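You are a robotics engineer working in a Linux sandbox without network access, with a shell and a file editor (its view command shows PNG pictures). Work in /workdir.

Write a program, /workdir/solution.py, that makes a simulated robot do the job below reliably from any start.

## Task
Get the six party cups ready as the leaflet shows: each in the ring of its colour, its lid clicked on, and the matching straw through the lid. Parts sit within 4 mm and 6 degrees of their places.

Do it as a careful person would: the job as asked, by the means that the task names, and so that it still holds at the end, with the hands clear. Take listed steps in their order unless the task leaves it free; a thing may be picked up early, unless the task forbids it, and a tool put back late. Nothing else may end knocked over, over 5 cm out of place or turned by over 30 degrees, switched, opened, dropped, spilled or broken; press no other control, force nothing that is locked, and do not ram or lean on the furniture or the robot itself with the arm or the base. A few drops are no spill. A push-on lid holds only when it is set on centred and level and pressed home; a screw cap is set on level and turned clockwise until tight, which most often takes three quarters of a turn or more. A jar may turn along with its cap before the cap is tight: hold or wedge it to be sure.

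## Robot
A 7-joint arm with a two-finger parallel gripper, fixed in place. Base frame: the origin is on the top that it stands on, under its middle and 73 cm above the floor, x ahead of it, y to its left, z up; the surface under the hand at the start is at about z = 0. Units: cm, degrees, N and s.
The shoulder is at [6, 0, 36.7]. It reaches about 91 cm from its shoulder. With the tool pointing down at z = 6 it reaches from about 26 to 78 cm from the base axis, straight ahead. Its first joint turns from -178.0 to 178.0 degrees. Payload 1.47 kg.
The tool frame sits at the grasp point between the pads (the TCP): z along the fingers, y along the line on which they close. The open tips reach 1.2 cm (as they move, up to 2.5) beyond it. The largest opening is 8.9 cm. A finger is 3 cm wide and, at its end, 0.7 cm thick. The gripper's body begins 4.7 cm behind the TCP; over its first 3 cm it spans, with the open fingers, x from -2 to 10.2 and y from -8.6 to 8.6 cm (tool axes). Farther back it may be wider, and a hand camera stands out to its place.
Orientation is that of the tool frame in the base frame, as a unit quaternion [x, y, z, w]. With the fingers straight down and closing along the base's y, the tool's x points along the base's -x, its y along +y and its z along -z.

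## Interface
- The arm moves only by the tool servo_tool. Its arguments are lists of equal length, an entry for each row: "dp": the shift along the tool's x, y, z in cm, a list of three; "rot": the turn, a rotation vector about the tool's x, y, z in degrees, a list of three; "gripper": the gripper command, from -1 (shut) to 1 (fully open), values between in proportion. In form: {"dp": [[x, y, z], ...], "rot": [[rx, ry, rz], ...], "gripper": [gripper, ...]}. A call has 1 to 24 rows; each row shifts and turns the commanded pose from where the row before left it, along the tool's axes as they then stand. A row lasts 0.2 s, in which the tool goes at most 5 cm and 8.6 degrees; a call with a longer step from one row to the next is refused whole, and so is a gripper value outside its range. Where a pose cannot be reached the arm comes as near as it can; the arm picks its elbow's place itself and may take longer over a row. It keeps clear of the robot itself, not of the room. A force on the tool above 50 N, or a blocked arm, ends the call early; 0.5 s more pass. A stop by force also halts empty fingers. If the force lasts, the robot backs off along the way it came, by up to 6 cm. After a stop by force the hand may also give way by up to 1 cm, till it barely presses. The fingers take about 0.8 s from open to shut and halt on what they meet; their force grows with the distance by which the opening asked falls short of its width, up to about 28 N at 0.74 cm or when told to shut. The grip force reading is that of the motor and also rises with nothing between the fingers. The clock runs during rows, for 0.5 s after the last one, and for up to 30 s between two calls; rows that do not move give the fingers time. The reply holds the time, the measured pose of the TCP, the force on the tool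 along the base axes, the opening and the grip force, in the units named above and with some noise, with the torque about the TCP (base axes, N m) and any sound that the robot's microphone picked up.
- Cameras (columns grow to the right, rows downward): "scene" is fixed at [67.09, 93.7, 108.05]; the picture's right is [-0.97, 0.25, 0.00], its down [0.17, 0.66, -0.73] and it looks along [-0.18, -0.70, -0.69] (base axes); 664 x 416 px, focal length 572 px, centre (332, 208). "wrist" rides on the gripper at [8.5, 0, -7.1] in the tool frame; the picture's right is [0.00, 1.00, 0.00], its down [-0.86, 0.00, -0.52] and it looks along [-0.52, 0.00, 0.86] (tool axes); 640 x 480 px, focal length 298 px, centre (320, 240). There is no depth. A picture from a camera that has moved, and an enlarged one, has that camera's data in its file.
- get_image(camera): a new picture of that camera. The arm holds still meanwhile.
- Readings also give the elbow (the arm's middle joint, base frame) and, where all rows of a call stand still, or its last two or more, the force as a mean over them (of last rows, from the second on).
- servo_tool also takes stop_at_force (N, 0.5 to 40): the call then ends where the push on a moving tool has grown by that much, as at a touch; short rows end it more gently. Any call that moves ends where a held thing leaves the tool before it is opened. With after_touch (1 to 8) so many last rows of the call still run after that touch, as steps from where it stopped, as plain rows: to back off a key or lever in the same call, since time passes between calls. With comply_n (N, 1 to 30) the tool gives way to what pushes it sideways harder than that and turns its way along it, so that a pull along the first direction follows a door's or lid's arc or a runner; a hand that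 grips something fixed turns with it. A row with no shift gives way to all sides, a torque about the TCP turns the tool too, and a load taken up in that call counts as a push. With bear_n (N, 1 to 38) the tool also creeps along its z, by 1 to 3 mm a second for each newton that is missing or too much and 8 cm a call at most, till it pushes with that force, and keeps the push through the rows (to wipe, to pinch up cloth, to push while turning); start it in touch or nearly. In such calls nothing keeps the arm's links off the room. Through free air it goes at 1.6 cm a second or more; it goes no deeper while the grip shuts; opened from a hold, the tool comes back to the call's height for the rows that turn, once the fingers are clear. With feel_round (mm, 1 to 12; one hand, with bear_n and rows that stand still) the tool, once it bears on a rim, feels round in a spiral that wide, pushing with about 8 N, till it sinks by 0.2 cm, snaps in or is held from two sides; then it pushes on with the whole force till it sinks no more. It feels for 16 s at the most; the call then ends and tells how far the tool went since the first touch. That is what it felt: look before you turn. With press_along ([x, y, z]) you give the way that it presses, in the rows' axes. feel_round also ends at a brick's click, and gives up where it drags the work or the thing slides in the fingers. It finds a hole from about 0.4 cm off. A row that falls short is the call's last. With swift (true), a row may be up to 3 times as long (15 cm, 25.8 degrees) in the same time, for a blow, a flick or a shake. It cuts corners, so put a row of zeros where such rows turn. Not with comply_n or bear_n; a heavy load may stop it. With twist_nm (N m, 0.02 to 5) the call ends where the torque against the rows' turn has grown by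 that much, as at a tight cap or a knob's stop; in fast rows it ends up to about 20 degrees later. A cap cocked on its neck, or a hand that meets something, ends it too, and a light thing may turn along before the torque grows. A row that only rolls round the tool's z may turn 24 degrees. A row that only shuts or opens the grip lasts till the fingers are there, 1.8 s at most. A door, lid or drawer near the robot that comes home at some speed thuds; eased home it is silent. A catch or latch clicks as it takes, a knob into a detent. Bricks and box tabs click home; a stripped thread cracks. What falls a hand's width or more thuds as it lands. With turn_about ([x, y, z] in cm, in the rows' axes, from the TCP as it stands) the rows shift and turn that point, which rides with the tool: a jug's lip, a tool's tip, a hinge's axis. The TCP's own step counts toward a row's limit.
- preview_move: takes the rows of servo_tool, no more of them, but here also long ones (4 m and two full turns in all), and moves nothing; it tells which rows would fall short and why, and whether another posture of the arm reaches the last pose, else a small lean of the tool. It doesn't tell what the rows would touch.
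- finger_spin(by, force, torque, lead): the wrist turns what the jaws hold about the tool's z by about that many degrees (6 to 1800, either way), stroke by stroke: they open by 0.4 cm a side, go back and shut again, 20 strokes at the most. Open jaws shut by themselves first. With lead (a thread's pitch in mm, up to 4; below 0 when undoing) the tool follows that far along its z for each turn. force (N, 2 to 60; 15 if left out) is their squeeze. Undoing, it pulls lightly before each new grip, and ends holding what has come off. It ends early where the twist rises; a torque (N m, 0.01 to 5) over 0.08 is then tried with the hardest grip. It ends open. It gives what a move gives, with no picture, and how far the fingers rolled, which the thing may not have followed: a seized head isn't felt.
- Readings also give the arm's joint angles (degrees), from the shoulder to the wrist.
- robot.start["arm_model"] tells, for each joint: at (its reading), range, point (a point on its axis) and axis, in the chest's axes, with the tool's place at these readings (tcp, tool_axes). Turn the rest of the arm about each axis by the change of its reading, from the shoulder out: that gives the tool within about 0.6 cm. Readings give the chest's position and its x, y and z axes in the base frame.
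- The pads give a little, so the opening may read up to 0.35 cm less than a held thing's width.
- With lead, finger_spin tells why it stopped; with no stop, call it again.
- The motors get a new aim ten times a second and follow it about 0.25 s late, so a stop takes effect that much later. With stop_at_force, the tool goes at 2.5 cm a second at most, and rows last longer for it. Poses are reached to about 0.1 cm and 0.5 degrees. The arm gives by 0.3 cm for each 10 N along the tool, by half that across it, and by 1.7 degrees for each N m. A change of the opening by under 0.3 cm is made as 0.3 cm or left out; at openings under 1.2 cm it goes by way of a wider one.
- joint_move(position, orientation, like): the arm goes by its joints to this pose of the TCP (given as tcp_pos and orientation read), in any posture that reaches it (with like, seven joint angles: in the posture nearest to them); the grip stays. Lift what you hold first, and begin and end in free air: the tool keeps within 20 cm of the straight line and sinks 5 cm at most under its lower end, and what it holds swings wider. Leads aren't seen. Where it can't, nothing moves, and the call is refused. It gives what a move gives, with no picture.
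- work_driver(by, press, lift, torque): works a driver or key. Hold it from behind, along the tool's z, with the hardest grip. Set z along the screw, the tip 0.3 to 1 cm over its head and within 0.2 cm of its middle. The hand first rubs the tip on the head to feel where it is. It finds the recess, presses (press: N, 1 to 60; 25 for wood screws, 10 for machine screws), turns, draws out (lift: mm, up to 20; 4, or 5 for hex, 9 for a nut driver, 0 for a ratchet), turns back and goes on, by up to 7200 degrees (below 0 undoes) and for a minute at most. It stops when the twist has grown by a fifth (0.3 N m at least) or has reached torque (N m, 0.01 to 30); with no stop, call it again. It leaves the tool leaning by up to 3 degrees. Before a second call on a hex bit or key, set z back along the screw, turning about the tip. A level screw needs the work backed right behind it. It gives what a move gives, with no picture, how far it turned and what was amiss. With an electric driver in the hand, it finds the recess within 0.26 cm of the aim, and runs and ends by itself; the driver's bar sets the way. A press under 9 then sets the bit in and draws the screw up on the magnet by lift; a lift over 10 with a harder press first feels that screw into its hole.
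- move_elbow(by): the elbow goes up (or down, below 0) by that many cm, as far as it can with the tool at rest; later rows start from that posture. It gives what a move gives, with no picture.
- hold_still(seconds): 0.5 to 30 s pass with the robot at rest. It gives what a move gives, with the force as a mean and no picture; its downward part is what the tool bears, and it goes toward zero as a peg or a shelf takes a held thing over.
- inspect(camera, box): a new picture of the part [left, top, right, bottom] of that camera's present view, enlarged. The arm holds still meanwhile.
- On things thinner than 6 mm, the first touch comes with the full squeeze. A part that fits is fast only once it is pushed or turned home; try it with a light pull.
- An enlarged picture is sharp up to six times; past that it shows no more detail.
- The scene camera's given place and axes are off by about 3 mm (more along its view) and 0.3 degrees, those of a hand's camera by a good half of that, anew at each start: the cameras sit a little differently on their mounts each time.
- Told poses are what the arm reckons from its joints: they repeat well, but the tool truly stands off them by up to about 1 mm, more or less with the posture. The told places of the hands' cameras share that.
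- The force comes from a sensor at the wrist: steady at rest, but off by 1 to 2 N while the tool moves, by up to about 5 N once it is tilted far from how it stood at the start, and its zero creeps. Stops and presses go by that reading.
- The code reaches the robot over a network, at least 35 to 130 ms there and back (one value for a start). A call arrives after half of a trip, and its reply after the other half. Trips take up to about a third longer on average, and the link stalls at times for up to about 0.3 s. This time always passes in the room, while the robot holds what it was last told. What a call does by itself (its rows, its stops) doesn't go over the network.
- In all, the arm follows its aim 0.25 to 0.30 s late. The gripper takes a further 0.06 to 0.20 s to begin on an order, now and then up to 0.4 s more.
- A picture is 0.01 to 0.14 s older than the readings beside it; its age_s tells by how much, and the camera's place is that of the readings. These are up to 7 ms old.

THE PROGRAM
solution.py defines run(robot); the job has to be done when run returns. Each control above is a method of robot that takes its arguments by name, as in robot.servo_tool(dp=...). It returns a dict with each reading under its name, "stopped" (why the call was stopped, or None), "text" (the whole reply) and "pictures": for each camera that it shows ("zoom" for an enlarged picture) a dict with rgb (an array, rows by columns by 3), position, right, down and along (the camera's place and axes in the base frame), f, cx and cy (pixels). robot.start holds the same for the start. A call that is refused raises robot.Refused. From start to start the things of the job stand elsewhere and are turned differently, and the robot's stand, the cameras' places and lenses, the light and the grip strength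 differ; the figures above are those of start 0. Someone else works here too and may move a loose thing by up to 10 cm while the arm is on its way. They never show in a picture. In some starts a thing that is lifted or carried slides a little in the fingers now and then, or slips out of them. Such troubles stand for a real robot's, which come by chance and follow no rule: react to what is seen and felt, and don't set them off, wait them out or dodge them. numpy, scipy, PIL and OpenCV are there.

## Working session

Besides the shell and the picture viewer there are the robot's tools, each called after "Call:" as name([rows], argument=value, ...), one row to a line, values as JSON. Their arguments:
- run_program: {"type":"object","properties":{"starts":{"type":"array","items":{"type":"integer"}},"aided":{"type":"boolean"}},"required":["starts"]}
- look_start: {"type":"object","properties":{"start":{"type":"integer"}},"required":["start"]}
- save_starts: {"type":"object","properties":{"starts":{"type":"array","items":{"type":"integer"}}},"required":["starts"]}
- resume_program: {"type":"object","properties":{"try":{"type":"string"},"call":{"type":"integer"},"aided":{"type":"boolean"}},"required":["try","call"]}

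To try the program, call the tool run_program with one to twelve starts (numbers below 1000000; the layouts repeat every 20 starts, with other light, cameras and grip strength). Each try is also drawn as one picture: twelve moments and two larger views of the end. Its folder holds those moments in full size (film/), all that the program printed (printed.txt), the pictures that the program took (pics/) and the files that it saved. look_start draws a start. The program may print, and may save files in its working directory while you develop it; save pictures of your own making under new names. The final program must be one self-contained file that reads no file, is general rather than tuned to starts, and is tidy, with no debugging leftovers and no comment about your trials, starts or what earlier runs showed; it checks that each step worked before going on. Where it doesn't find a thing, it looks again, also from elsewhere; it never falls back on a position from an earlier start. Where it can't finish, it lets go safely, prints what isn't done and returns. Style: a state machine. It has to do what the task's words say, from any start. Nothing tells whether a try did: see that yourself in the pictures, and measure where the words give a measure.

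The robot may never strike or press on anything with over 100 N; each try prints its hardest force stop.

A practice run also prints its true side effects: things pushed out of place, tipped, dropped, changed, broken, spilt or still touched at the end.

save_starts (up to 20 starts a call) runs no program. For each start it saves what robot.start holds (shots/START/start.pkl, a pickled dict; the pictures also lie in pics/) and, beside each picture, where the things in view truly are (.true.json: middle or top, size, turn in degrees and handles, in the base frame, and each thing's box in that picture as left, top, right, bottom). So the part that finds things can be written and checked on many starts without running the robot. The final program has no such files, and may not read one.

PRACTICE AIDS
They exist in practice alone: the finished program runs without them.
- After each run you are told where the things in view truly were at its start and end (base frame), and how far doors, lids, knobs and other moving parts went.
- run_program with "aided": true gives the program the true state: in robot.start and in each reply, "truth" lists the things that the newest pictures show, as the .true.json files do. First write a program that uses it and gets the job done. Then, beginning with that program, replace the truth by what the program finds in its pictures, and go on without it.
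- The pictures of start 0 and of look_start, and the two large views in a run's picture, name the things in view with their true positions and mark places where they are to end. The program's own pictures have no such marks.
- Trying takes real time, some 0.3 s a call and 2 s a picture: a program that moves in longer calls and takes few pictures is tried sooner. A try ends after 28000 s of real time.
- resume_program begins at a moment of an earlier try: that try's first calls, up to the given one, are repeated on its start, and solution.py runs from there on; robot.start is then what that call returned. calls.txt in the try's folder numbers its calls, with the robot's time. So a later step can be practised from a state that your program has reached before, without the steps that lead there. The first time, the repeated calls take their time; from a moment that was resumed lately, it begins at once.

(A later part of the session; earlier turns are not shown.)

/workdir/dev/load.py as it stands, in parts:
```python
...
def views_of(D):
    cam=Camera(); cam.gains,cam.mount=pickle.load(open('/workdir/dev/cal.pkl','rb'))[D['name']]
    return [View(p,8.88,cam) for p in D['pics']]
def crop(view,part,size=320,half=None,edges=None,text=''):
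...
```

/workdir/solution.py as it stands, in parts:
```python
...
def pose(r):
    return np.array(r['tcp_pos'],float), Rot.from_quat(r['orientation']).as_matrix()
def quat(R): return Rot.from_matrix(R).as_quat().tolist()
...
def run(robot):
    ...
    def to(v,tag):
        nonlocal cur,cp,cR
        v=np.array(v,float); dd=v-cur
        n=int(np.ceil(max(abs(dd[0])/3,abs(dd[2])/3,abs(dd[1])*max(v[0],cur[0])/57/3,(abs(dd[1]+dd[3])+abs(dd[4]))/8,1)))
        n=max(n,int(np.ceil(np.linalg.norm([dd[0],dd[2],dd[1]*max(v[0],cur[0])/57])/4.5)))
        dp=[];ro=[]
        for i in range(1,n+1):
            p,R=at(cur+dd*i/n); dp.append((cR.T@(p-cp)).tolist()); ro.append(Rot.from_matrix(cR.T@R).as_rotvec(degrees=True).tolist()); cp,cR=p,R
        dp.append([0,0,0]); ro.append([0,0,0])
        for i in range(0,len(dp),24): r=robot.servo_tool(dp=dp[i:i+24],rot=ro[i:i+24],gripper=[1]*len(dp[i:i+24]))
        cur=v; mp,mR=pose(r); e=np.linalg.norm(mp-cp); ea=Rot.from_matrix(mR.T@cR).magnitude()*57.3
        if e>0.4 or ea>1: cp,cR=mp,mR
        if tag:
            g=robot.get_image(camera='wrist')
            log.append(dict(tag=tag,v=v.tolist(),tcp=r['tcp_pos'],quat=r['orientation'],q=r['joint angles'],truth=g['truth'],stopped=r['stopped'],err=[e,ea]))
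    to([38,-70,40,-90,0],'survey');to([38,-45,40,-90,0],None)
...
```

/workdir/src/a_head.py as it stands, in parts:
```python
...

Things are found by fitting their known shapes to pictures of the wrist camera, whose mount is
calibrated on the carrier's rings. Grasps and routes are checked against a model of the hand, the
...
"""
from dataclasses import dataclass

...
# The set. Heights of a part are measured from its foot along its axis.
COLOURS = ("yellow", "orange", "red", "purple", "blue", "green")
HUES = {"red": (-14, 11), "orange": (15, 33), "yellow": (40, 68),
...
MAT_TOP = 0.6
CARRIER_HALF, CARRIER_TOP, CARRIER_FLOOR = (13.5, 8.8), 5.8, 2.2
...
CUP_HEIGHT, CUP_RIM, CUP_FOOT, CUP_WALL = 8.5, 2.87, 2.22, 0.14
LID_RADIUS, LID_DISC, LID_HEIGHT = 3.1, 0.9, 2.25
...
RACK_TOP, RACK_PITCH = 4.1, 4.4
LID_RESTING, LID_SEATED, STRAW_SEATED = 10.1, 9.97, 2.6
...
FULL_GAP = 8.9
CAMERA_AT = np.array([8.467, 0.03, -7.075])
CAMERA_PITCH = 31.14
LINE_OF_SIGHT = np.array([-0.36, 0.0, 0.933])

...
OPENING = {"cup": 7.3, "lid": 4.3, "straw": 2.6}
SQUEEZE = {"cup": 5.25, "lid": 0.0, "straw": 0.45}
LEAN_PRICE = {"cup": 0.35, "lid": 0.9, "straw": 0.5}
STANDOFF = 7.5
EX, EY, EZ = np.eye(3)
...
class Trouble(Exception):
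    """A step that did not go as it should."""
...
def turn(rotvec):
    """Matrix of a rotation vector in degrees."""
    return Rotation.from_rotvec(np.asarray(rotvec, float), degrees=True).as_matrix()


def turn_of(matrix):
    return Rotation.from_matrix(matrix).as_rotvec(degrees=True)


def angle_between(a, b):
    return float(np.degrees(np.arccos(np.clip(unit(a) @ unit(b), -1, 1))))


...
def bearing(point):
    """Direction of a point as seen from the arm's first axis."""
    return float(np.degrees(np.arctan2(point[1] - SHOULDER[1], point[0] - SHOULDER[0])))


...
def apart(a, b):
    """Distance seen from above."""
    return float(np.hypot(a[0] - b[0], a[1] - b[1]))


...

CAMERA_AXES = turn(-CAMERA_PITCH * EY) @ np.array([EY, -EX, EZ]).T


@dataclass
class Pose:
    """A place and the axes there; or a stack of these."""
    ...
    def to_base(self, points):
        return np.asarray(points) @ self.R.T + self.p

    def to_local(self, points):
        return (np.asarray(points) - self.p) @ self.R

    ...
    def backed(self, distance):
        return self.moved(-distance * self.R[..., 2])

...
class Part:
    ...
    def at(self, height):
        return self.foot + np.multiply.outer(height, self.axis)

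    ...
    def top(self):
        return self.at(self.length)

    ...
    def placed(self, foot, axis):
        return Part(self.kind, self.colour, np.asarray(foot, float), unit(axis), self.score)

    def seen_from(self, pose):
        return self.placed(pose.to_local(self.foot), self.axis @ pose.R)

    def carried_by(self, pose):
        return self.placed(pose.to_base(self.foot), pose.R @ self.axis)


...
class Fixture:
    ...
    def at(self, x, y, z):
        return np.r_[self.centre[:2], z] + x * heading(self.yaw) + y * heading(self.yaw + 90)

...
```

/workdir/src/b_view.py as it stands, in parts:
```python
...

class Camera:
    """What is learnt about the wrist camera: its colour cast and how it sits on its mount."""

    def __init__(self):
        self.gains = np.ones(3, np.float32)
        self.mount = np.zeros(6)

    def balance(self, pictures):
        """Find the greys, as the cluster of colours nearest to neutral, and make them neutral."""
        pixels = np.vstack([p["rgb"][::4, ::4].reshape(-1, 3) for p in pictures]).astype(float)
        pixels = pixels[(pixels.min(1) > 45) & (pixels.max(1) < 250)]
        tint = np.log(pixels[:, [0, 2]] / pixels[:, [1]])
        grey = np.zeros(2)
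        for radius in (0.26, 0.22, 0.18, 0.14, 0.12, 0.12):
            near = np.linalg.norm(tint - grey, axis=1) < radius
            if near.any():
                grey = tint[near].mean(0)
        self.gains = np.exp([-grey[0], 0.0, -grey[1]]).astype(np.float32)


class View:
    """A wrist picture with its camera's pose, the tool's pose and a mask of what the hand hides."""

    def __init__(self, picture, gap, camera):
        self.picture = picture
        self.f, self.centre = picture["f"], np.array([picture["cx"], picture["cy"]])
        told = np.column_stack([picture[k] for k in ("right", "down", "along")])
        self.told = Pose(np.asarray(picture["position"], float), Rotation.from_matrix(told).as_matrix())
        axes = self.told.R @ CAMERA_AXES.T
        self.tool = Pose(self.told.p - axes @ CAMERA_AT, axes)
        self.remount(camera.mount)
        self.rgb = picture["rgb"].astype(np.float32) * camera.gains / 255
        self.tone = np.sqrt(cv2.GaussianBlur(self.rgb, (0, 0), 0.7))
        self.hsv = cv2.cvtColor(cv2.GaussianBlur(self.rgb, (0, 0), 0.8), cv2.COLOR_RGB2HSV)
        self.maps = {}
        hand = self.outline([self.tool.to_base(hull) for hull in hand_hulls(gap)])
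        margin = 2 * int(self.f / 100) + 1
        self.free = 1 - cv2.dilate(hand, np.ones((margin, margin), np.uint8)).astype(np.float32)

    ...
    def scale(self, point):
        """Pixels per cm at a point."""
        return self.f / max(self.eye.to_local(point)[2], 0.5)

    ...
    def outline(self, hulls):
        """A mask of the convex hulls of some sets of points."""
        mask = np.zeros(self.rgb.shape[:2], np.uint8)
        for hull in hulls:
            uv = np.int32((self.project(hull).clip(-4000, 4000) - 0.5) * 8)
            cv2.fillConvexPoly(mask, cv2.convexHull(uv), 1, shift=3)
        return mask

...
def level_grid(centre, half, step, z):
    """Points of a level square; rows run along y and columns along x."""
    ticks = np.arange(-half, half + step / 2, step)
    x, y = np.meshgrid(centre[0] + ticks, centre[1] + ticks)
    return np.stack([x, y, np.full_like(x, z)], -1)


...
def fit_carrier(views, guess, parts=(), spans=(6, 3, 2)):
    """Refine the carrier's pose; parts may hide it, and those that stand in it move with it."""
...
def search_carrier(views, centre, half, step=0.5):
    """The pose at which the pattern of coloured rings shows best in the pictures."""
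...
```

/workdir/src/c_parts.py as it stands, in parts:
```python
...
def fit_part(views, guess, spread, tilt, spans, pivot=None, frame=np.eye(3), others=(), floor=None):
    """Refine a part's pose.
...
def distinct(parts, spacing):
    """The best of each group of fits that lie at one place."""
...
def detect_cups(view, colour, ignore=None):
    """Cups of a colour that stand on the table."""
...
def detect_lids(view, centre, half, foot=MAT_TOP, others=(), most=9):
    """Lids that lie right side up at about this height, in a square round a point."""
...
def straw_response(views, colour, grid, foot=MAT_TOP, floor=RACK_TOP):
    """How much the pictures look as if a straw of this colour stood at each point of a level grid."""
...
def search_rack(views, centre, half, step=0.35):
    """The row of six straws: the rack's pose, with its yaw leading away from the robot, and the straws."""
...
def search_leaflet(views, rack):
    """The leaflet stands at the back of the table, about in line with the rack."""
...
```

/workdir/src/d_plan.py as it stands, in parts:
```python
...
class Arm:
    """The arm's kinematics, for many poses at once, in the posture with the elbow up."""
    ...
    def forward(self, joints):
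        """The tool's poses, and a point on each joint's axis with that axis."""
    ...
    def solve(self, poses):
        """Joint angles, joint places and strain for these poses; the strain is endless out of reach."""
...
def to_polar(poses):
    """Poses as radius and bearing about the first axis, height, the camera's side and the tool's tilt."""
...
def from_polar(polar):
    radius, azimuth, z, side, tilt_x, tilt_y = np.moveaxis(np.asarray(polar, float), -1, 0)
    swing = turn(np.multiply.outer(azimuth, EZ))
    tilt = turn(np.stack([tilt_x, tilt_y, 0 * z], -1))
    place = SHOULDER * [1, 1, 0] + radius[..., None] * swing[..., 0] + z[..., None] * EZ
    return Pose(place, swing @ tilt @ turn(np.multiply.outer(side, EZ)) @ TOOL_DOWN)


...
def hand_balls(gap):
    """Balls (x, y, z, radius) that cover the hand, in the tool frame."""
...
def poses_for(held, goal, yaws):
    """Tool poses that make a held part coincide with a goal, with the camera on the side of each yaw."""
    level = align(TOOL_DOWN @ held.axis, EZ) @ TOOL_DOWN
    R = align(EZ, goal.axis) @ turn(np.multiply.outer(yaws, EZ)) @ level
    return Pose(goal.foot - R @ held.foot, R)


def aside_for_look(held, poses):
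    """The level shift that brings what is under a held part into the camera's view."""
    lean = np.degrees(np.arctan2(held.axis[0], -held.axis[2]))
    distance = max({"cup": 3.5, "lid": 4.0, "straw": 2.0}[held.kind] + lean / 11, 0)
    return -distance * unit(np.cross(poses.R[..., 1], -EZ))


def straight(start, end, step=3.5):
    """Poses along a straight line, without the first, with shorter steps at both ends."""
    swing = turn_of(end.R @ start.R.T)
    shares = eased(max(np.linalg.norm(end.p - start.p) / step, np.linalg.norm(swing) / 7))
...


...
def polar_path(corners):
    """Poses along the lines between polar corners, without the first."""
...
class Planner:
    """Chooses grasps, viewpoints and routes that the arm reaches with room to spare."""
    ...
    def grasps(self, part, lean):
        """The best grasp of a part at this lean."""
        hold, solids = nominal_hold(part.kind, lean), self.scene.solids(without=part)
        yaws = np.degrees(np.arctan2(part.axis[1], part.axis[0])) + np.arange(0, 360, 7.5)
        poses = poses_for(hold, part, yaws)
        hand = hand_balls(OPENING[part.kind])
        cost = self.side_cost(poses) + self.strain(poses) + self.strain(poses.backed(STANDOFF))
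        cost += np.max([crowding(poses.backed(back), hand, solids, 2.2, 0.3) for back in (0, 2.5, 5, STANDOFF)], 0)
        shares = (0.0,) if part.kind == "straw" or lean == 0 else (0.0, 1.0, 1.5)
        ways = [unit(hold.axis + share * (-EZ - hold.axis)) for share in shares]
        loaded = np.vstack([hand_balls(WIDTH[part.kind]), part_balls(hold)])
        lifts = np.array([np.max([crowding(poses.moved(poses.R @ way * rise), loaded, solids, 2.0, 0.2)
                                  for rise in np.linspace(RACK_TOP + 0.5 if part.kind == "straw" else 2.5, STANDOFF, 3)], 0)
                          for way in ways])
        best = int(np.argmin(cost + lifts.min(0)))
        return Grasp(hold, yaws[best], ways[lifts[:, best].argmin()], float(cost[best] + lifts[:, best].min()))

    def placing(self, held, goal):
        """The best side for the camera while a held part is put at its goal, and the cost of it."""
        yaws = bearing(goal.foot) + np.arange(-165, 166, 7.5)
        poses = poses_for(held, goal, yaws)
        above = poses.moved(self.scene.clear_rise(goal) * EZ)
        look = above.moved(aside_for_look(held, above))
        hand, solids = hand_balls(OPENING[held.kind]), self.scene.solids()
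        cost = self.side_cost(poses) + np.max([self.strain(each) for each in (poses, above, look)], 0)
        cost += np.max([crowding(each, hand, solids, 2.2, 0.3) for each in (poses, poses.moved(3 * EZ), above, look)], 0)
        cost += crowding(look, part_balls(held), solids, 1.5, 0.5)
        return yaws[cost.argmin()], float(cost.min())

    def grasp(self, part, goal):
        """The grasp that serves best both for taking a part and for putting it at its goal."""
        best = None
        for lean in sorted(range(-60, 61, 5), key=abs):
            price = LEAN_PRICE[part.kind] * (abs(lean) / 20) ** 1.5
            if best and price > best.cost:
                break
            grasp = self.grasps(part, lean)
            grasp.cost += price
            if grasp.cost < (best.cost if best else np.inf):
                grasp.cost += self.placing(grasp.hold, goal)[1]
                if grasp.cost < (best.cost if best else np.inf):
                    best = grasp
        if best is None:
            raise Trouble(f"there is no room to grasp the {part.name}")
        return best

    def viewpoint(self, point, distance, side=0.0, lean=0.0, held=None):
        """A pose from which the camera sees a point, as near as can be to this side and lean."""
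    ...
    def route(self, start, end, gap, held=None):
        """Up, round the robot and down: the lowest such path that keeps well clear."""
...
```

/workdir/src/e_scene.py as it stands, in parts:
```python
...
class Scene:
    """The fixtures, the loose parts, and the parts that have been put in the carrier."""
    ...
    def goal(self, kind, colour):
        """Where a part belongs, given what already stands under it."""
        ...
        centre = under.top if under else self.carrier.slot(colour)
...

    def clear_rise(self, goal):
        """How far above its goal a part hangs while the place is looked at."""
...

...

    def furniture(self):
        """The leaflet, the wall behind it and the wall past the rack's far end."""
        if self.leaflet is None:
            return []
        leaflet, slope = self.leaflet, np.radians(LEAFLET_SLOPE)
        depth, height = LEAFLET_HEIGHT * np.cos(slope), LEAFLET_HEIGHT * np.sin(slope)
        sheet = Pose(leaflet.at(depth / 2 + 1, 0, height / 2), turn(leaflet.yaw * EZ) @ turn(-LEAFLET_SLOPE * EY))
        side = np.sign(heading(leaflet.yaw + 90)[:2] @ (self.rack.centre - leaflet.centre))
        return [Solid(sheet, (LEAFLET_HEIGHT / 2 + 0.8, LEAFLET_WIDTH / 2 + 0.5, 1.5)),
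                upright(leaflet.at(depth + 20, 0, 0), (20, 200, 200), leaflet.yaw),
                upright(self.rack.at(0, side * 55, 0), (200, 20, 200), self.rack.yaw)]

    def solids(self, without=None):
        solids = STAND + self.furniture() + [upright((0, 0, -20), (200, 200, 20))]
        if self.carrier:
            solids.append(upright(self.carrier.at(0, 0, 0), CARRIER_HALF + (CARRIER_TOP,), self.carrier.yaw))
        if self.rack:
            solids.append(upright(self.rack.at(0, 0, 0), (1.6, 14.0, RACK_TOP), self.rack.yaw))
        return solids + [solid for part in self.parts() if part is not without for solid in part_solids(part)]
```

```bash
cd /workdir; python3 - <<'E'
s=open('src/b_view.py').read()
s=s.replace('''    def __init__(self, picture, gap, camera):
        self.picture = picture
''','''    def __init__(self, picture, tool, gap, camera):
        self.tool = tool
''')
s=s.replace('''        axes = self.told.R @ CAMERA_AXES.T
        self.tool = Pose(self.told.p - axes @ CAMERA_AT, axes)
''','')
s=s.replace('''    """A wrist picture with its camera's pose, the tool's pose''','''    """A wrist picture with its camera's pose, the tool's pose''')
open('src/b_view.py','w').write(s)
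s=open('src/a_head.py').read()
s=s.replace('''CAMERA_AT = np.array([8.467, 0.03, -7.075])
CAMERA_PITCH = 31.14
''','''CAMERA_AT = np.array([8.5, 0.0, -7.1])
''')
s=s.replace('''CAMERA_AXES = turn(-CAMERA_PITCH * EY) @ np.array([EY, -EX, EZ]).T


''','')
s=s.replace("from dataclasses import dataclass","from collections import Counter\nfrom dataclasses import dataclass")
s=s.replace('''COLOURS = (''','''KINDS = ("cup", "lid", "straw")
COLOURS = (''')
open('src/a_head.py','w').write(s)
s=open('dev/load.py').read()
s=s.replace("View(p,8.88,cam)","View(p,Pose(p['tcp'],Rotation.from_quat(p['quat']).as_matrix()),8.88,cam)").replace('[a-e]_','[a-h]_')
open('dev/load.py','w').write(s)
s=open('src/d_plan.py').read()
s=s.replace("self.scene.solids(without=part)","self.scene.solids(without=[part])")
s=s.replace('''        hand, solids = hand_balls(OPENING[held.kind]), self.scene.solids()
''','''        under = [part for part in self.scene.placed.values() if apart(part.foot, goal.foot) < CUP_RIM]
        hand, solids = hand_balls(OPENING[held.kind]), self.scene.solids(without=under)
''')
s=s.replace('''            price = LEAN_PRICE[part.kind] * (abs(lean) / 20) ** 1.5
            if best and price > best.cost:
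                break
''','''            price = LEAN_PRICE[part.kind] * (abs(lean) / 20) ** 1.5 + (max(-lean - 25, 0) / 8) ** 2
            if best and price > best.cost:
                continue
''')
open('src/d_plan.py','w').write(s)
s=open('src/e_scene.py').read()
s=s.replace("without=None","without=()").replace("if part is not without","if part not in without")
open('src/e_scene.py','w').write(s)
E
cat > src/f_hand.py <<'E'


# ---------------------------------------------------------------- the robot's controls

class Hand:
    """Moves, grips and looks, and keeps the latest readings."""

    def __init__(self, robot, arm):
        self.robot, self.arm = robot, arm
        self.camera = Camera()
        self.asked = FULL_GAP
        self.heard = ""
        self.note(robot.start)

    def note(self, reply):
        self.pose = Pose(np.array(reply["tcp_pos"], float), Rotation.from_quat(reply["orientation"]).as_matrix())
        self.gap, self.stopped = reply["finger_gap"], reply["stopped"]
        self.force = np.array(reply.get("mean force", reply["wrist_force"]), float)
        self.joints = np.array(reply["joint angles"], float)
        self.heard += " ".join(line for line in reply["text"].splitlines() if line.startswith("heard"))
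        return reply

    def rows(self, path, still):
        """The rows that lead from the present pose along a path and then stand still."""
        p, R = np.vstack([self.pose.p, path.p]), np.vstack([self.pose.R[None], path.R])
        back, rest = R[:-1].swapaxes(1, 2), np.zeros((still, 3))
        return {"dp": np.vstack([(back @ np.diff(p, axis=0)[..., None])[..., 0], rest]).tolist(),
                "rot": np.vstack([turn_of(back @ R[1:]), rest]).tolist(),
                "gripper": [2 * self.asked / FULL_GAP - 1] * (len(path.p) + still)}

    def servo(self, path, still=1, **options):
        self.note(self.robot.servo_tool(**self.rows(path, still), **options))

    def follow(self, path):
        """Go along a path through free air, and keep the elbow up on the way."""
        for piece in np.array_split(np.arange(len(path.p)), -(-len(path.p) // 18)):
            if self.falls_short(path[piece]):
                self.raise_elbow(0.0)
                if self.falls_short(path[piece]):
                    raise Trouble("the arm cannot follow the route")
            self.servo(path[piece])
            if self.stopped:
                raise Trouble(f"the move was stopped: {self.stopped}")
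            if np.linalg.norm(self.pose.p - path.p[piece[-1]]) > 1.0:
                raise Trouble("the arm fell short")
            self.raise_elbow(5.0)

    def falls_short(self, path):
        return "would fall short" in self.robot.preview_move(**self.rows(path, 0))

    def raise_elbow(self, slack):
        """Swing the elbow back up if it has drifted aside by more than slack."""
        best = self.arm.solve(self.pose[None])[1][0, 3]
        elbow = self.arm.forward(self.joints[None])[1][0, 3]
        if np.linalg.norm(elbow - best) > slack:
            self.note(self.robot.move_elbow(by=30))

    def glide(self, target, step=2.5):
        """Go straight to a pose nearby."""
        path = straight(self.pose, target, step)
        for piece in np.array_split(np.arange(len(path.p)), -(-len(path.p) // 22)):
            self.servo(path[piece])
            if self.stopped:
                raise Trouble(f"the move was stopped: {self.stopped}")
        if np.linalg.norm(self.pose.p - target.p) > 0.8:
            raise Trouble("the arm fell short")

    def settle(self, target, point, tolerance):
        """Go to a pose and correct what is left over at this point of the tool."""
        self.glide(target)
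        for _ in range(3):
            miss = target.to_base(point) - self.pose.to_base(point)
            if np.linalg.norm(miss) < tolerance:
                break
            self.glide(self.pose.moved(miss))

    def feel(self, target, force, step=0.5):
        """Go straight toward a pose until something is touched; tells whether it was."""
        path = straight(self.pose, target, max(step, np.linalg.norm(target.p - self.pose.p) / 21))
        self.servo(path, stop_at_force=force)
        return bool(self.stopped)

    def nudge(self, shift):
        """Shift the arm's aim, also under load, and read the force at rest."""
        self.servo(self.pose.moved(shift)[None], still=3)

    def grip(self, opening):
        self.asked = opening
        self.servo(self.pose[None], still=0)
        self.servo(self.pose[None], still=1)

    def swing_to(self, pose):
        """Go by the joints to a pose in free air, into the posture with the elbow up."""
        self.note(self.robot.joint_move(position=pose.p.tolist(), orientation=Rotation.from_matrix(pose.R).as_quat().tolist(),
                                        like=self.arm.solve(pose[None])[0][0].tolist()))

    def shoot(self):
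        return self.note(self.robot.get_image(camera="wrist"))["pictures"]["wrist"], self.pose, self.gap

    def look(self):
        return View(*self.shoot(), self.camera)
E
cat > src/g_job.py <<'E'


# ---------------------------------------------------------------- the job

SURVEY_RADIUS, SURVEY_HEIGHT = 38.0, 40.0
SURVEY = ((-70, -90), (-25, -90), (20, -90), (45, 90), (0, 90), (-45, 90))
CALIBRATION = ((120, 0), (40, 10), (-40, -10), (-120, 0))
ENTRY = {"cup": CARRIER_TOP + 0.8, "lid": CARRIER_FLOOR + CUP_HEIGHT + 0.6, "straw": LID_SEATED + LID_HEIGHT + 0.6}
MOST_TROUBLES = 8


def pixels(view, part, spans):
    """Search spans given in cm, as pixels at a part."""
    return np.maximum(np.array(spans) * view.scale(part.middle), 2)


class Job:
    """The state machine: each state is a method that returns the next state."""

    def __init__(self, robot):
        arm = Arm(robot.start)
        self.robot, self.hand, self.scene = robot, Hand(robot, arm), Scene()
        self.planner = Planner(arm, self.scene)
        self.step = self.part = self.grasp = self.held = self.goal = self.yaw = None
        self.troubles = Counter()

    def run(self):
        state = self.wake
        while state:
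            try:
                state = state()
            except (Trouble, self.robot.Refused) as trouble:
                state = self.recover(trouble)

    def travel(self, pose):
        self.hand.follow(self.planner.route(self.hand.pose, pose, self.hand.gap, self.held))

    # Getting to know the table.

    def wake(self):
        hand = self.hand
        hand.glide(hand.pose.moved(max(SURVEY_HEIGHT - 2 - hand.pose.p[2], 0.5) * EZ))
        hand.swing_to(from_polar([SURVEY_RADIUS, bearing(hand.pose.p), SURVEY_HEIGHT, 0, 0, 0]))
        return self.survey

    def survey(self):
        hand, scene = self.hand, self.scene
        shots = []
        for azimuth, side in SURVEY:
            hand.follow(polar_path([to_polar(hand.pose), np.array([SURVEY_RADIUS, azimuth, SURVEY_HEIGHT, side, 0, 0])]))
            shots.append(hand.shoot())
        hand.camera.balance([shot[0] for shot in shots])
        views = [View(*shot, hand.camera) for shot in shots]
        scene.carrier = fit_carrier(views, search_carrier(views, (35, 0), 50))
        scene.rack, straws = search_rack(views, (25, -30), 50)
        scene.leaflet = search_leaflet(views, scene.rack)
        lids = distinct([lid for view in views for lid in detect_lids(view, scene.rack.centre, 35) if lid.score > 0.72], 4)
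        cups = []
        for colour in COLOURS:
            found = [cup for view in views for cup in detect_cups(view, colour, scene.backdrop(view)) if cup.score > 0.3]
            cups += distinct(found, 3)[:1]
        scene.loose = cups + lids[:6] + straws
        return self.calibrate

    def calibrate(self):
        views = []
        for side, lean in CALIBRATION:
            self.travel(self.planner.viewpoint(self.scene.carrier.at(0, 0, CARRIER_TOP), 28, side, lean))
            views.append(self.hand.look())
        self.scene.carrier = calibrate(views, self.scene.carrier, self.hand.camera)
        return self.choose

    # Taking a part.

    def choose(self):
        left = [(kind, colour) for kind in KINDS for colour in COLOURS if (kind, colour) not in self.scene.placed]
        if not left:
            return self.park
        self.step = left[0]
        self.goal = self.scene.goal(*self.step)
        parts = [part for part in self.scene.loose if part.name == self.goal.name]
        if not parts:
            raise Trouble(f"no {self.goal.name} is to be seen")
        self.part = min(parts, key=lambda part: apart(part.foot, self.goal.foot))
        return self.approach

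    def approach(self):
        hand, part = self.hand, self.part
        self.grasp = self.planner.grasp(part, self.goal)
        hand.asked = OPENING[part.kind]
        self.travel(self.grasp.pose(part).backed(STANDOFF))
        seen = self.locate(hand.look(), part)
        moved = np.linalg.norm(seen.middle - part.middle) > 1.2 or angle_between(seen.axis, part.axis) > 6
        part.foot, part.axis = seen.foot, seen.axis
        return self.approach if moved else self.take

    def locate(self, view, part):
        others = [other for other in self.scene.parts() if other is not part and apart(other.foot, part.foot) < 18]
        if part.kind == "straw":
            grid = level_grid(part.foot, 1.6, 0.1, 0.0)
            response = straw_response([view], part.colour, grid)
            guess = part.placed(grid.reshape(-1, 3)[response.argmax()] + MAT_TOP * EZ, EZ)
            seen = fit_part([view], guess, (0.5, 0.5, 0.05), 1.0, pixels(view, guess, (0.4, 0.25, 0, 0)), others=others, floor=RACK_TOP + 0.5)
        elif part.kind == "lid":
            guesses = [lid for lid in detect_lids(view, part.foot, 2, most=3) if apart(lid.foot, part.foot) < 4] + [part]
            seen = max((fit_part([view], guess, (0.5, 0.5, 0.15), 5, pixels(view, guess, (0.35, 0.2, 0, 0)), others=others)
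                        for guess in guesses), key=lambda lid: lid.score)
        else:
            guesses = detect_cups(view, part.colour, self.scene.backdrop(view)) + [part]
            seen = max((fit_part([view], guess, (1, 1, 0.25), 8, pixels(view, guess, (0.8, 0.5, 0.25, 0, 0)), others=others)
                        for guess in guesses), key=lambda cup: cup.score)
        if seen.score < 0.5:
            raise Trouble(f"the {part.name} is not where it was")
        return seen

    def take(self):
        hand, part = self.hand, self.part
        pose = self.grasp.pose(part)
        hand.settle(pose.backed(4.5), np.zeros(3), 0.08)
        if hand.feel(pose, 6.0):
            hand.glide(pose.backed(STANDOFF))
            raise Trouble(f"the fingers met something at the {part.name}")
        hand.settle(pose, np.zeros(3), 0.1)
        hand.grip(SQUEEZE[part.kind])
        self.held = part.seen_from(hand.pose.moved((part.middle - hand.pose.p) @ hand.pose.R[:, 1] * hand.pose.R[:, 1]))
        self.scene.loose.remove(part)
        if not self.holding():
            raise Trouble(f"the fingers missed the {part.name}")
        hand.glide(hand.pose.moved(hand.pose.R @ self.grasp.way_out * STANDOFF), 2.0)
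        return self.carry

    def holding(self):
        low, high = {"cup": (5.33, 6.0), "lid": (2.4, 3.0), "straw": (0.52, 1.0)}[self.held.kind]
        return low < self.hand.gap < high

    # Putting it in its place.

    def pose_at(self, height):
        """The tool's pose with the held part over its goal and its foot at this height."""
        return poses_for(self.held, self.goal.placed(np.r_[self.goal.foot[:2], height], EZ), self.yaw)

    def carry(self):
        self.goal = self.scene.goal(*self.step)
        self.yaw, cost = self.planner.placing(self.held, self.goal)
        if not np.isfinite(cost):
            raise Trouble(f"there is no room to put the {self.held.name} in its place")
        above = self.pose_at(self.goal.foot[2] + self.scene.clear_rise(self.goal))
        self.travel(above.moved(aside_for_look(self.held, above)))
        view = self.hand.look()
        self.check_hold(view)
        self.check_carrier(view)
        if self.held.kind != "cup":
            self.check_placed(view, KINDS[KINDS.index(self.held.kind) - 1], self.step[1])
        before, self.goal = self.goal, self.scene.goal(*self.step)
        return self.carry if apart(before.foot, self.goal.foot) > 1.0 else self.line_up

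    def check_hold(self, view):
        """Measure how the held part sits in the fingers."""
        guess = self.held.carried_by(view.tool)
        pivot = float(np.clip((view.tool.p + view.tool.R[:, 2] - guess.foot) @ guess.axis, 0, guess.length))
        spans = pixels(view, guess, (0.6, 0.35, 0.2, 0, 0))
        seen = fit_part([view], guess, (0.2, 0.1, 0.4), 3, spans, pivot, view.tool.R)
        if seen.score < 0.5 or not self.holding():
            raise Trouble(f"the {self.held.name} is not in the fingers")
        self.held = seen.seen_from(view.tool)

    def in_hand(self, view):
        return [self.held.carried_by(view.tool)] if self.held else []

    def check_carrier(self, view):
        carrier = fit_carrier([view], self.scene.carrier, self.scene.parts() + self.in_hand(view))
        if carrier.score < 0.5:
            raise Trouble("the carrier is not where it was")
        self.scene.move_carrier(carrier)

    def check_placed(self, view, kind, colour):
        """Measure a part that stands in the carrier."""
        part = self.scene.placed[kind, colour]
        others = [other for other in self.scene.placed.values() if other is not part and apart(other.foot, part.foot) < 13
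                  and (apart(other.foot, part.foot) > 3 or other.top[2] > part.top[2])] + self.in_hand(view)
        floor = {"cup": CARRIER_TOP + 0.3, "lid": None, "straw": LID_SEATED + LID_HEIGHT + 0.2}[kind]
        pivot = LID_SEATED + LID_HEIGHT - STRAW_SEATED if kind == "straw" else part.length
        spread = (0.1, 0.1, 0.5) if kind == "straw" else (0.3, 0.3, 0.06)
        seen = fit_part([view], part, spread, 1.5, pixels(view, part, (0.5, 0.3, 0, 0)), pivot, others=others, floor=floor)
        if seen.score < 0.5:
            raise Trouble(f"the {part.name} is not in its place")
        self.scene.placed[kind, colour] = seen

    def line_up(self):
        hand, kind = self.hand, self.held.kind
        hand.glide(self.pose_at(self.held.carried_by(hand.pose).foot[2]))
        hand.glide(self.pose_at(ENTRY[kind] + 1.0))
        self.check_hold(hand.look())
        hand.settle(self.pose_at(ENTRY[kind]), self.held.foot, 0.05)
        return {"cup": self.set_cup, "lid": self.press_lid, "straw": self.thread_straw}[kind]

    def foot_height(self):
        return self.held.carried_by(self.hand.pose).foot[2]

    def set_cup(self):
        hand = self.hand
        if not hand.feel(self.pose_at(CARRIER_FLOOR + 0.4), 5.0):
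            hand.feel(self.pose_at(CARRIER_FLOOR - 0.3), 3.0, 0.12)
        if self.foot_height() > CARRIER_FLOOR + 0.45:
            raise Trouble("the cup does not go down into its ring")
        return self.release

    def press_lid(self):
        hand = self.hand
        hand.nudge(np.zeros(3))
        idle, hand.heard = hand.force, ""
        hand.feel(self.pose_at(LID_SEATED - 0.3), 4.0, 0.2)
        if self.foot_height() > LID_RESTING + 0.3:
            raise Trouble("the lid catches on the cup's rim")
        start, pushed, drift = hand.pose.p, np.zeros(3), np.zeros(3)
        for _ in range(14):
            load = hand.force - idle
            if load[2] > (30 if "snap" in hand.heard else 40) or "snap" in hand.heard:
                break
            drift = 0.5 * drift + (0.7 * (start - hand.pose.p) + 0.012 * load) * [1, 1, 0]
            shift = drift.clip(-0.2, 0.2) - 0.25 * EZ
            hand.nudge(shift)
            pushed += shift
        if pushed[2] < 0:
            hand.nudge(pushed * (hand.pose.p[2] - start[2] - pushed[2]) / pushed[2])
        if "snap" not in hand.heard:
            raise Trouble("the lid did not click")
        return self.release

    def thread_straw(self):
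        hand = self.hand
        hand.feel(self.pose_at(ENTRY["straw"] - 2.5), 4.0, 0.3)
        before = self.held
        self.check_hold(hand.look())
        if hand.stopped or self.foot_height() > ENTRY["straw"] - 1.7:
            raise Trouble("the straw missed the hole")
        hand.feel(self.pose_at(STRAW_SEATED), 4.0)
        return self.release

    def release(self):
        hand, (kind, colour) = self.hand, self.step
        hand.grip(OPENING[kind])
        self.held, self.scene.placed[self.step] = None, self.goal
        hand.glide(hand.pose.moved(STANDOFF * EZ))
        self.check_placed(hand.look(), kind, colour)
        return self.choose

    def park(self):
        self.travel(self.planner.viewpoint(self.scene.carrier.at(0, 0, LID_SEATED), 34))
        self.hand.look()
        print("All six cups are ready.")

    def recover(self, trouble):
        print("Trouble:", trouble)
        self.hand.look()
        return None


def run(robot):
    Job(robot).run()
E
python3 - <<'E'
s=open('/workdir/src/e_scene.py').read()
s=s.replace('''    def furniture(self):''','''    def move_carrier(self, carrier):
        """Take a new pose of the carrier, with all that stands in it."""
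        old, new = (Pose(each.at(0, 0, 0), turn(each.yaw * EZ)) for each in (self.carrier, carrier))
        self.placed = {step: part.seen_from(old).carried_by(new) for step, part in self.placed.items()}
        self.carrier = carrier

    def backdrop(self, view):
        """A mask of the carrier's top, whose rings have the parts' colours."""
        x, y = CARRIER_HALF
        return view.outline([np.array([self.carrier.at(a, b, CARRIER_TOP) for a in (-x, x) for b in (-y, y)])])

    def furniture(self):''')
open('/workdir/src/e_scene.py','w').write(s)
E
cat > src/z_debug.py <<'E'


# ================================================================ development only
import pickle as _pk, time as _time, copy as _copy, traceback as _tb
np.set_printoptions(precision=2, suppress=True, linewidth=200)
_LOG = open("trace.txt", "w"); _LOOKS = []; _G = {}
def _say(*a):
    print(*a, file=_LOG); _LOG.flush()
class _Spy:
    def __init__(s, robot): s._r = robot; s.start = robot.start; s.Refused = robot.Refused; s.n = 0; s.truth = robot.start.get("truth", []); s.clock = 0
    def __getattr__(s, k):
        def call(**kw):
            s.n += 1
            try: r = getattr(s._r, k)(**kw)
            except s._r.Refused as e:
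                _say("   #%d %s REFUSED %s" % (s.n, k, e)); raise
            s.truth = r.get("truth", s.truth) if k == "get_image" else s.truth; s.clock = r.get("clock", s.clock)
            if k == "preview_move":
                if "would fall short" in r: _say("   #%d preview %s" % (s.n, r["text"]))
            elif k != "get_image":
                extra = [l for l in r["text"].split("\n") if l.split(":")[0] not in ("clock", "tcp_pos", "orientation", "wrist_force", "torque", "finger_gap", "gripper_force", "joint angles", "elbow", "chest position", "chest axes", "mean force")]
                _say("   #%d %s n%d t%.0f p%s F%s g%.2f/%.1f q%s %s" % (s.n, k[:5], len(kw.get("dp", [])), r["clock"], np.array(r["tcp_pos"]), np.array(r.get("mean force", r["wrist_force"])).round(1), r["finger_gap"], r["gripper_force"], np.int32(np.round(r["joint angles"])), " | ".join(extra)[:200]))
            return r
        return call
def _true(part):
    name = {"cup": "party cup", "lid": "cup lid", "straw": "party straw"}[part.kind]
    ts = [t for t in _G["spy"].truth if t["name"] == name]
    if not ts: return ""
    t = min(ts, key=lambda t: np.linalg.norm(part.middle - t["centre"]))
    return "err %s true tilt %s" % (part.middle - t["centre"], t["tilt"])
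def _show(part): return "%s %s tilt %.1f s%.2f" % (part.name, part.foot, part.tilt, part.score)
_shoot = Hand.shoot
def _shoot2(self):
    out = _shoot(self); job = _G["job"]
    _LOOKS.append(_copy.deepcopy(dict(n=_G["spy"].n, state=_G["state"], step=job.step, tool=(out[1].p, out[1].R), gap=out[2], gains=self.camera.gains, mount=self.camera.mount, truth=_G["spy"].truth,
        held=job.held and vars(job.held), loose=[vars(p) for p in job.scene.loose], placed={k: vars(p) for k, p in job.scene.placed.items()},
        fixtures=[f and vars(f) for f in (job.scene.carrier, job.scene.rack, job.scene.leaflet)])))
    _say("   #%d picture" % _G["spy"].n)
    return out
Hand.shoot = _shoot2
def _wrap_method(name, after):
    old = getattr(Job, name)
    def new(self, *a, **k):
        out = old(self, *a, **k); _say("  ", name, after(self, out, *a)); return out
    setattr(Job, name, new)
_wrap_method("locate", lambda j, out, *a: _show(out) + " " + _true(out))
_wrap_method("check_hold", lambda j, out, view, *a: _show(j.held) + " axis %s " % (j.held.axis * 57.3) + _true(j.held.carried_by(view.tool)))
_wrap_method("check_carrier", lambda j, out, *a: "%s %.1f s%.2f" % (j.scene.carrier.centre, j.scene.carrier.yaw, j.scene.carrier.score))
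_wrap_method("check_placed", lambda j, out, view, k, c, *a: _show(j.scene.placed[k, c]) + " " + _true(j.scene.placed[k, c]))
def _state(name):
    old = getattr(Job, name)
    def new(self, *a, **k):
        _G["state"] = name; _say("==", name, self.step, *a, "cpu %.0f" % _time.process_time())
        out = old(self, *a, **k)
        if name == "survey": _say("  ", self.scene.carrier, self.scene.rack, self.scene.leaflet, *["\n   " + _show(p) for p in self.scene.loose])
        if name == "calibrate": _say("  ", self.scene.carrier, self.hand.camera.mount)
        if name == "approach": _say("   grasp lean %.0f yaw %.0f cost %.2f" % (np.degrees(np.arcsin(self.grasp.hold.axis[0])), self.grasp.yaw, self.grasp.cost))
        return out
    setattr(Job, name, new)
for _n in ("wake", "survey", "calibrate", "choose", "approach", "take", "carry", "line_up", "set_cup", "press_lid", "thread_straw", "release", "park", "recover", "search", "review", "give_up", "put_down", "rescue", "find_carrier"):
    if hasattr(Job, _n): _state(_n)
def run(robot):
    _G["spy"] = _Spy(robot); _G["job"] = Job(_G["spy"])
    try: _G["job"].run()
    except Exception: _say(_tb.format_exc()); print(_tb.format_exc()[-600:])
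    finally: _pk.dump(_LOOKS, open("looks.pkl", "wb"))
E
cat > build.sh <<'E'
#!/bin/bash
cd /workdir
if [ "$1" = final ]; then cat src/[a-h]_*.py > solution.py; else cat src/[a-h]_*.py src/z_debug.py > solution.py; fi
python3 -m py_compile solution.py && wc -l solution.py
E
chmod +x build.sh; ./build.sh; cd dev; python3 t5.py 14 8| grep -v straw
```

```text
1542 solution.py
layout 14
  cup yellow r66 t0 lean 0 side 3 cost 0.08 | r28 side 53 cost 0.08 | rows 14 z39, 18 z21 | 0.4s 0.3s
  cup orange r79 t0 lean -30 side 161 cost 1.74 | r36 side 0 cost 0.00 | rows 23 z18, 39 z21 | 2.3s 0.4s
  cup red    r75 t10 lean 25 side -7 cost 0.82 | r44 side -8 cost 0.00 | rows 12 z18, 16 z24 | 1.4s 0.3s
  cup purple r67 t0 lean 0 side 1 cost 0.00 | r32 side 15 cost 0.00 | rows 14 z18, 13 z21 | 0.1s 0.1s
  cup blue   r84 t1 lean 45 side -2 cost 4.36 | r39 side -120 cost 1.97 | rows 14 z18, 33 z21 | 1.6s 0.6s
  cup green  r58 t1 lean 0 side -1 cost 0.21 | r46 side 22 cost 0.21 | rows 24 z18, 9 z21 | 0.7s 0.5s
  lid yellow r18 t0 lean -20 side -36 cost 1.00 | r28 side 0 cost 0.00 | rows 21 z18, 18 z19 | 1.6s 0.3s
  lid orange r28 t1 lean -5 side 17 cost 0.21 | r36 side -0 cost 0.00 | rows 8 z21, 9 z19 | 0.6s 0.2s
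  lid red    r26 t1 lean -5 side -44 cost 0.34 | r44 side 0 cost 0.00 | rows 16 z21, 20 z22 | 0.8s 0.3s
  lid purple r16 t0 lean -25 side 32 cost 1.36 | r32 side -0 cost 0.00 | rows 12 z21, 20 z22 | 1.7s 0.2s
  lid blue   r19 t1 lean -20 side 3 cost 0.96 | r39 side -0 cost 0.00 | rows 30 z21, 26 z19 | 1.1s 0.3s
  lid green  r35 t5 lean 0 side -53 cost 0.20 | r46 side 0 cost 0.00 | rows 33 z21, 29 z25 | 0.3s 0.3s
layout 8
  cup yellow r65 t1 lean 0 side 3 cost 0.00 | r42 side 0 cost 0.00 | rows 12 z39, 11 z21 | 0.1s 0.1s
  cup orange r78 t0 lean 25 side -0 cost 0.84 | r48 side 8 cost 0.00 | rows 17 z18, 22 z27 | 1.4s 0.3s
  cup red    r70 t4 lean 5 side 0 cost 0.04 | r55 side 0 cost 0.00 | rows 11 z18, 9 z21 | 0.3s 0.1s
  cup purple r68 t15 lean 0 side 1 cost 0.01 | r37 side -22 cost 0.01 | rows 13 z18, 15 z21 | 0.1s 0.1s
  cup blue   r81 t0 lean 40 side 2 cost 2.36 | r44 side -113 cost 1.13 | rows 15 z18, 30 z21 | 1.7s 0.2s
  cup green  r80 t10 lean 45 side -14 cost 2.28 | r52 side -113 cost 0.98 | rows 25 z18, 26 z21 | 1.7s 0.2s
  lid yellow r35 t1 lean 5 side 27 cost 0.43 | r42 side -0 cost 0.00 | rows 30 z18, 7 z19 | 0.9s 0.4s
  lid orange r22 t0 lean -10 side 4 cost 0.52 | r48 side -0 cost 0.00 | rows 7 z20, 10 z19 | 0.8s 0.3s
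  lid red    r28 t1 lean 0 side 26 cost 0.17 | r55 side 0 cost 0.00 | rows 16 z21, 18 z22 | 0.4s 0.4s
  lid purple r18 t0 lean -20 side -0 cost 0.98 | r37 side 0 cost 0.00 | rows 19 z21, 10 z19 | 1.3s 0.2s
  lid blue   r19 t1 lean -15 side 10 cost 0.85 | r44 side -0 cost 0.00 | rows 20 z21, 19 z19 | 0.8s 0.4s
  lid green  r32 t1 lean 0 side -11 cost 0.10 | r52 side 0 cost 0.00 | rows 22 z21, 26 z25 | 0.1s 0.3s
```

```bash
cd /workdir; ls src; ./build.sh
```

```text
a_head.py
b_view.py
c_parts.py
d_plan.py
e_scene.py
f_hand.py
g_job.py
z_debug.py
1542 solution.py
```

Call:
run_program(starts=[0], aided=true)

```text
start 0: the program ran to its end; ended at 8 s after 5 calls; force stops 0; side effects: none; picture: runs/007_start0/film.png
truly, at the start (base frame, cm): cup carrier middle [37.7, -2.4, 2.9], turned 148.0 degrees; party cup middle [50.6, 10.5, 4.9], turned -115.0 degrees; party straw middle [26.4, -34.2, 8.1], turned -138.0 degrees; party cup middle [52.1, 30.2, 4.6], turned 2.0 degrees; party straw middle [16.5, -43.0, 8.1], turned -138.0 degrees; party cup middle [73.8, 10.2, 4.9], turned 5.0 degrees; party straw middle [33.0, -28.4, 8.1], turned -138.0 degrees; party cup middle [42.8, 21.3, 4.6], turned -49.0 degrees; party straw middle [19.8, -40.1, 8.1], turned -138.0 degrees; party cup middle [73.0, 24.9, 4.6], turned 8.0 degrees; party straw middle [29.7, -31.3, 8.1], turned -138.0 degrees; party cup middle [67.5, 1.9, 4.9], turned 37.0 degrees; party straw middle [23.1, -37.2, 8.1], turned -138.0 degrees; cup lid middle [17.1, -13.0, 1.7], turned -138.0 degrees; cup lid middle [10.1, -19.3, 1.7], turned -138.0 degrees; cup lid middle [3.1, -25.5, 1.7], turned -138.0 degrees
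truly, at the end (base frame, cm): cup carrier middle [37.7, -2.4, 2.9], turned 148.0 degrees; party cup middle [50.6, 10.5, 4.9], turned -115.0 degrees; party straw middle [26.4, -34.2, 8.1], turned -138.0 degrees; party cup middle [52.1, 30.2, 4.6], turned 2.0 degrees; party straw middle [16.5, -43.0, 8.1], turned -138.0 degrees; party cup middle [73.8, 10.2, 4.9], turned 5.0 degrees; party straw middle [33.0, -28.4, 8.1], turned -138.0 degrees; party cup middle [42.8, 21.3, 4.6], turned -49.0 degrees; party straw middle [19.8, -40.1, 8.1], turned -138.0 degrees; party cup middle [73.0, 24.9, 4.6], turned 8.0 degrees; party straw middle [29.7, -31.3, 8.1], turned -138.0 degrees; party cup middle [67.5, 1.9, 4.9], turned 37.0 degrees; party straw middle [23.1, -37.2, 8.1], turned -138.0 degrees; cup lid middle [17.1, -13.0, 1.7], turned -138.0 degrees; cup lid middle [10.1, -19.3, 1.7], turned -138.0 degrees; cup lid middle [3.1, -25.5, 1.7], turned -138.0 degrees
solution.py", line 1267, in survey
    shots.append(hand.shoot())
                 ~~~~~~~~~~^^
  File "solution.py", line 1510, in _shoot2
    out = _shoot(self); job = _G["job"]
  File "solution.py", line 1213, in shoot
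    return self.note(self.robot.get_image(camera="wrist"))["pictures"]["wrist"], self.pose, self.gap
           ~~~~~~~~~^^^^^^^^^^^^^^^^^^^^^^^^^^^^^^^^^^^^^^
  File "solution.py", line 1131, in note
    self.pose = Pose(np.array(reply["tcp_pos"], float), Rotation.from_quat(reply["orientation"]).as_matrix())
                              ~~~~~^^^^^^^^^^^
KeyError: 'tcp_pos'
```

```bash
cd /workdir; python3 - <<'E'
s=open('src/f_hand.py').read()
s=s.replace('''        return self.note(self.robot.get_image(camera="wrist"))["pictures"]["wrist"], self.pose, self.gap
''','''        """A picture, with the tool's pose and the fingers' gap at that moment."""
        picture = self.robot.get_image(camera="wrist")["pictures"]["wrist"]
        eye = told_pose(picture)
        self.pose = Pose(eye.to_base(self.behind_eye.p), eye.R @ self.behind_eye.R)
        return picture, self.pose, self.gap
''')
s=s.replace('''        self.note(robot.start)
''','''        self.note(robot.start)
        eye = told_pose(robot.start["pictures"]["wrist"])
        self.behind_eye = Pose(eye.to_local(self.pose.p), eye.R.T @ self.pose.R)
''')
s=s.replace('''if line.startswith("heard"))
        return reply
''','''if line.startswith("heard"))
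''')
open('src/f_hand.py','w').write(s)
s=open('src/b_view.py').read()
s=s.replace('''        told = np.column_stack([picture[k] for k in ("right", "down", "along")])
        self.told = Pose(np.asarray(picture["position"], float), Rotation.from_matrix(told).as_matrix())
''','''        self.told = told_pose(picture)
''')
s=s.replace('''class Camera:''','''def told_pose(picture):
    axes = np.column_stack([picture[key] for key in ("right", "down", "along")])
    return Pose(np.asarray(picture["position"], float), Rotation.from_matrix(axes).as_matrix())


class Camera:''')
open('src/b_view.py','w').write(s)
E
./build.sh
```

```text
1551 solution.py
```

Call:
run_program(starts=[0], aided=true)

```text
start 0: the program ran to its end; ended at 137 s after 98 calls; force stops 0; side effects: none; picture: runs/008_start0/film.png
truly, at the start (base frame, cm): cup carrier middle [37.7, -2.4, 2.9], turned 148.0 degrees; party cup middle [50.6, 10.5, 4.9], turned -115.0 degrees; party straw middle [26.4, -34.2, 8.1], turned -138.0 degrees; party cup middle [52.1, 30.2, 4.6], turned 2.0 degrees; party straw middle [16.5, -43.0, 8.1], turned -138.0 degrees; party cup middle [73.8, 10.2, 4.9], turned 5.0 degrees; party straw middle [33.0, -28.4, 8.1], turned -138.0 degrees; party cup middle [42.8, 21.3, 4.6], turned -49.0 degrees; party straw middle [19.8, -40.1, 8.1], turned -138.0 degrees; party cup middle [73.0, 24.9, 4.6], turned 8.0 degrees; party straw middle [29.7, -31.3, 8.1], turned -138.0 degrees; party cup middle [67.5, 1.9, 4.9], turned 37.0 degrees; party straw middle [23.1, -37.2, 8.1], turned -138.0 degrees; cup lid middle [17.1, -13.0, 1.7], turned -138.0 degrees; cup lid middle [10.1, -19.3, 1.7], turned -138.0 degrees; cup lid middle [3.1, -25.5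, 1.7], turned -138.0 degrees
truly, at the end (base frame, cm): cup carrier middle [37.7, -2.4, 2.9], turned 148.0 degrees; party cup middle [50.6, 10.5, 4.9], turned -115.0 degrees; party straw middle [26.4, -34.2, 8.1], turned -138.0 degrees; party cup middle [35.6, -6.0, 6.5], turned -47.0 degrees; party straw middle [16.5, -43.0, 8.1], turned -138.0 degrees; party cup middle [28.6, -1.8, 6.5], turned -109.0 degrees; party straw middle [33.0, -28.4, 8.1], turned -138.0 degrees; party cup middle [42.8, 21.3, 4.6], turned -49.0 degrees; party straw middle [19.8, -40.1, 8.1], turned -138.0 degrees; party cup middle [73.0, 24.9, 4.6], turned 8.0 degrees; party straw middle [29.7, -31.3, 8.1], turned -138.0 degrees; party cup middle [67.5, 1.9, 4.9], turned 37.0 degrees; party straw middle [23.1, -37.2, 8.1], turned -138.0 degrees; cup lid middle [17.1, -13.0, 1.7], turned -138.0 degrees; cup lid middle [10.1, -19.3, 1.7], turned -138.0 degrees; cup lid middle [3.1, -25.5, 1.7], turned -138.0 degrees
Trouble: the red cup is not where it was
```

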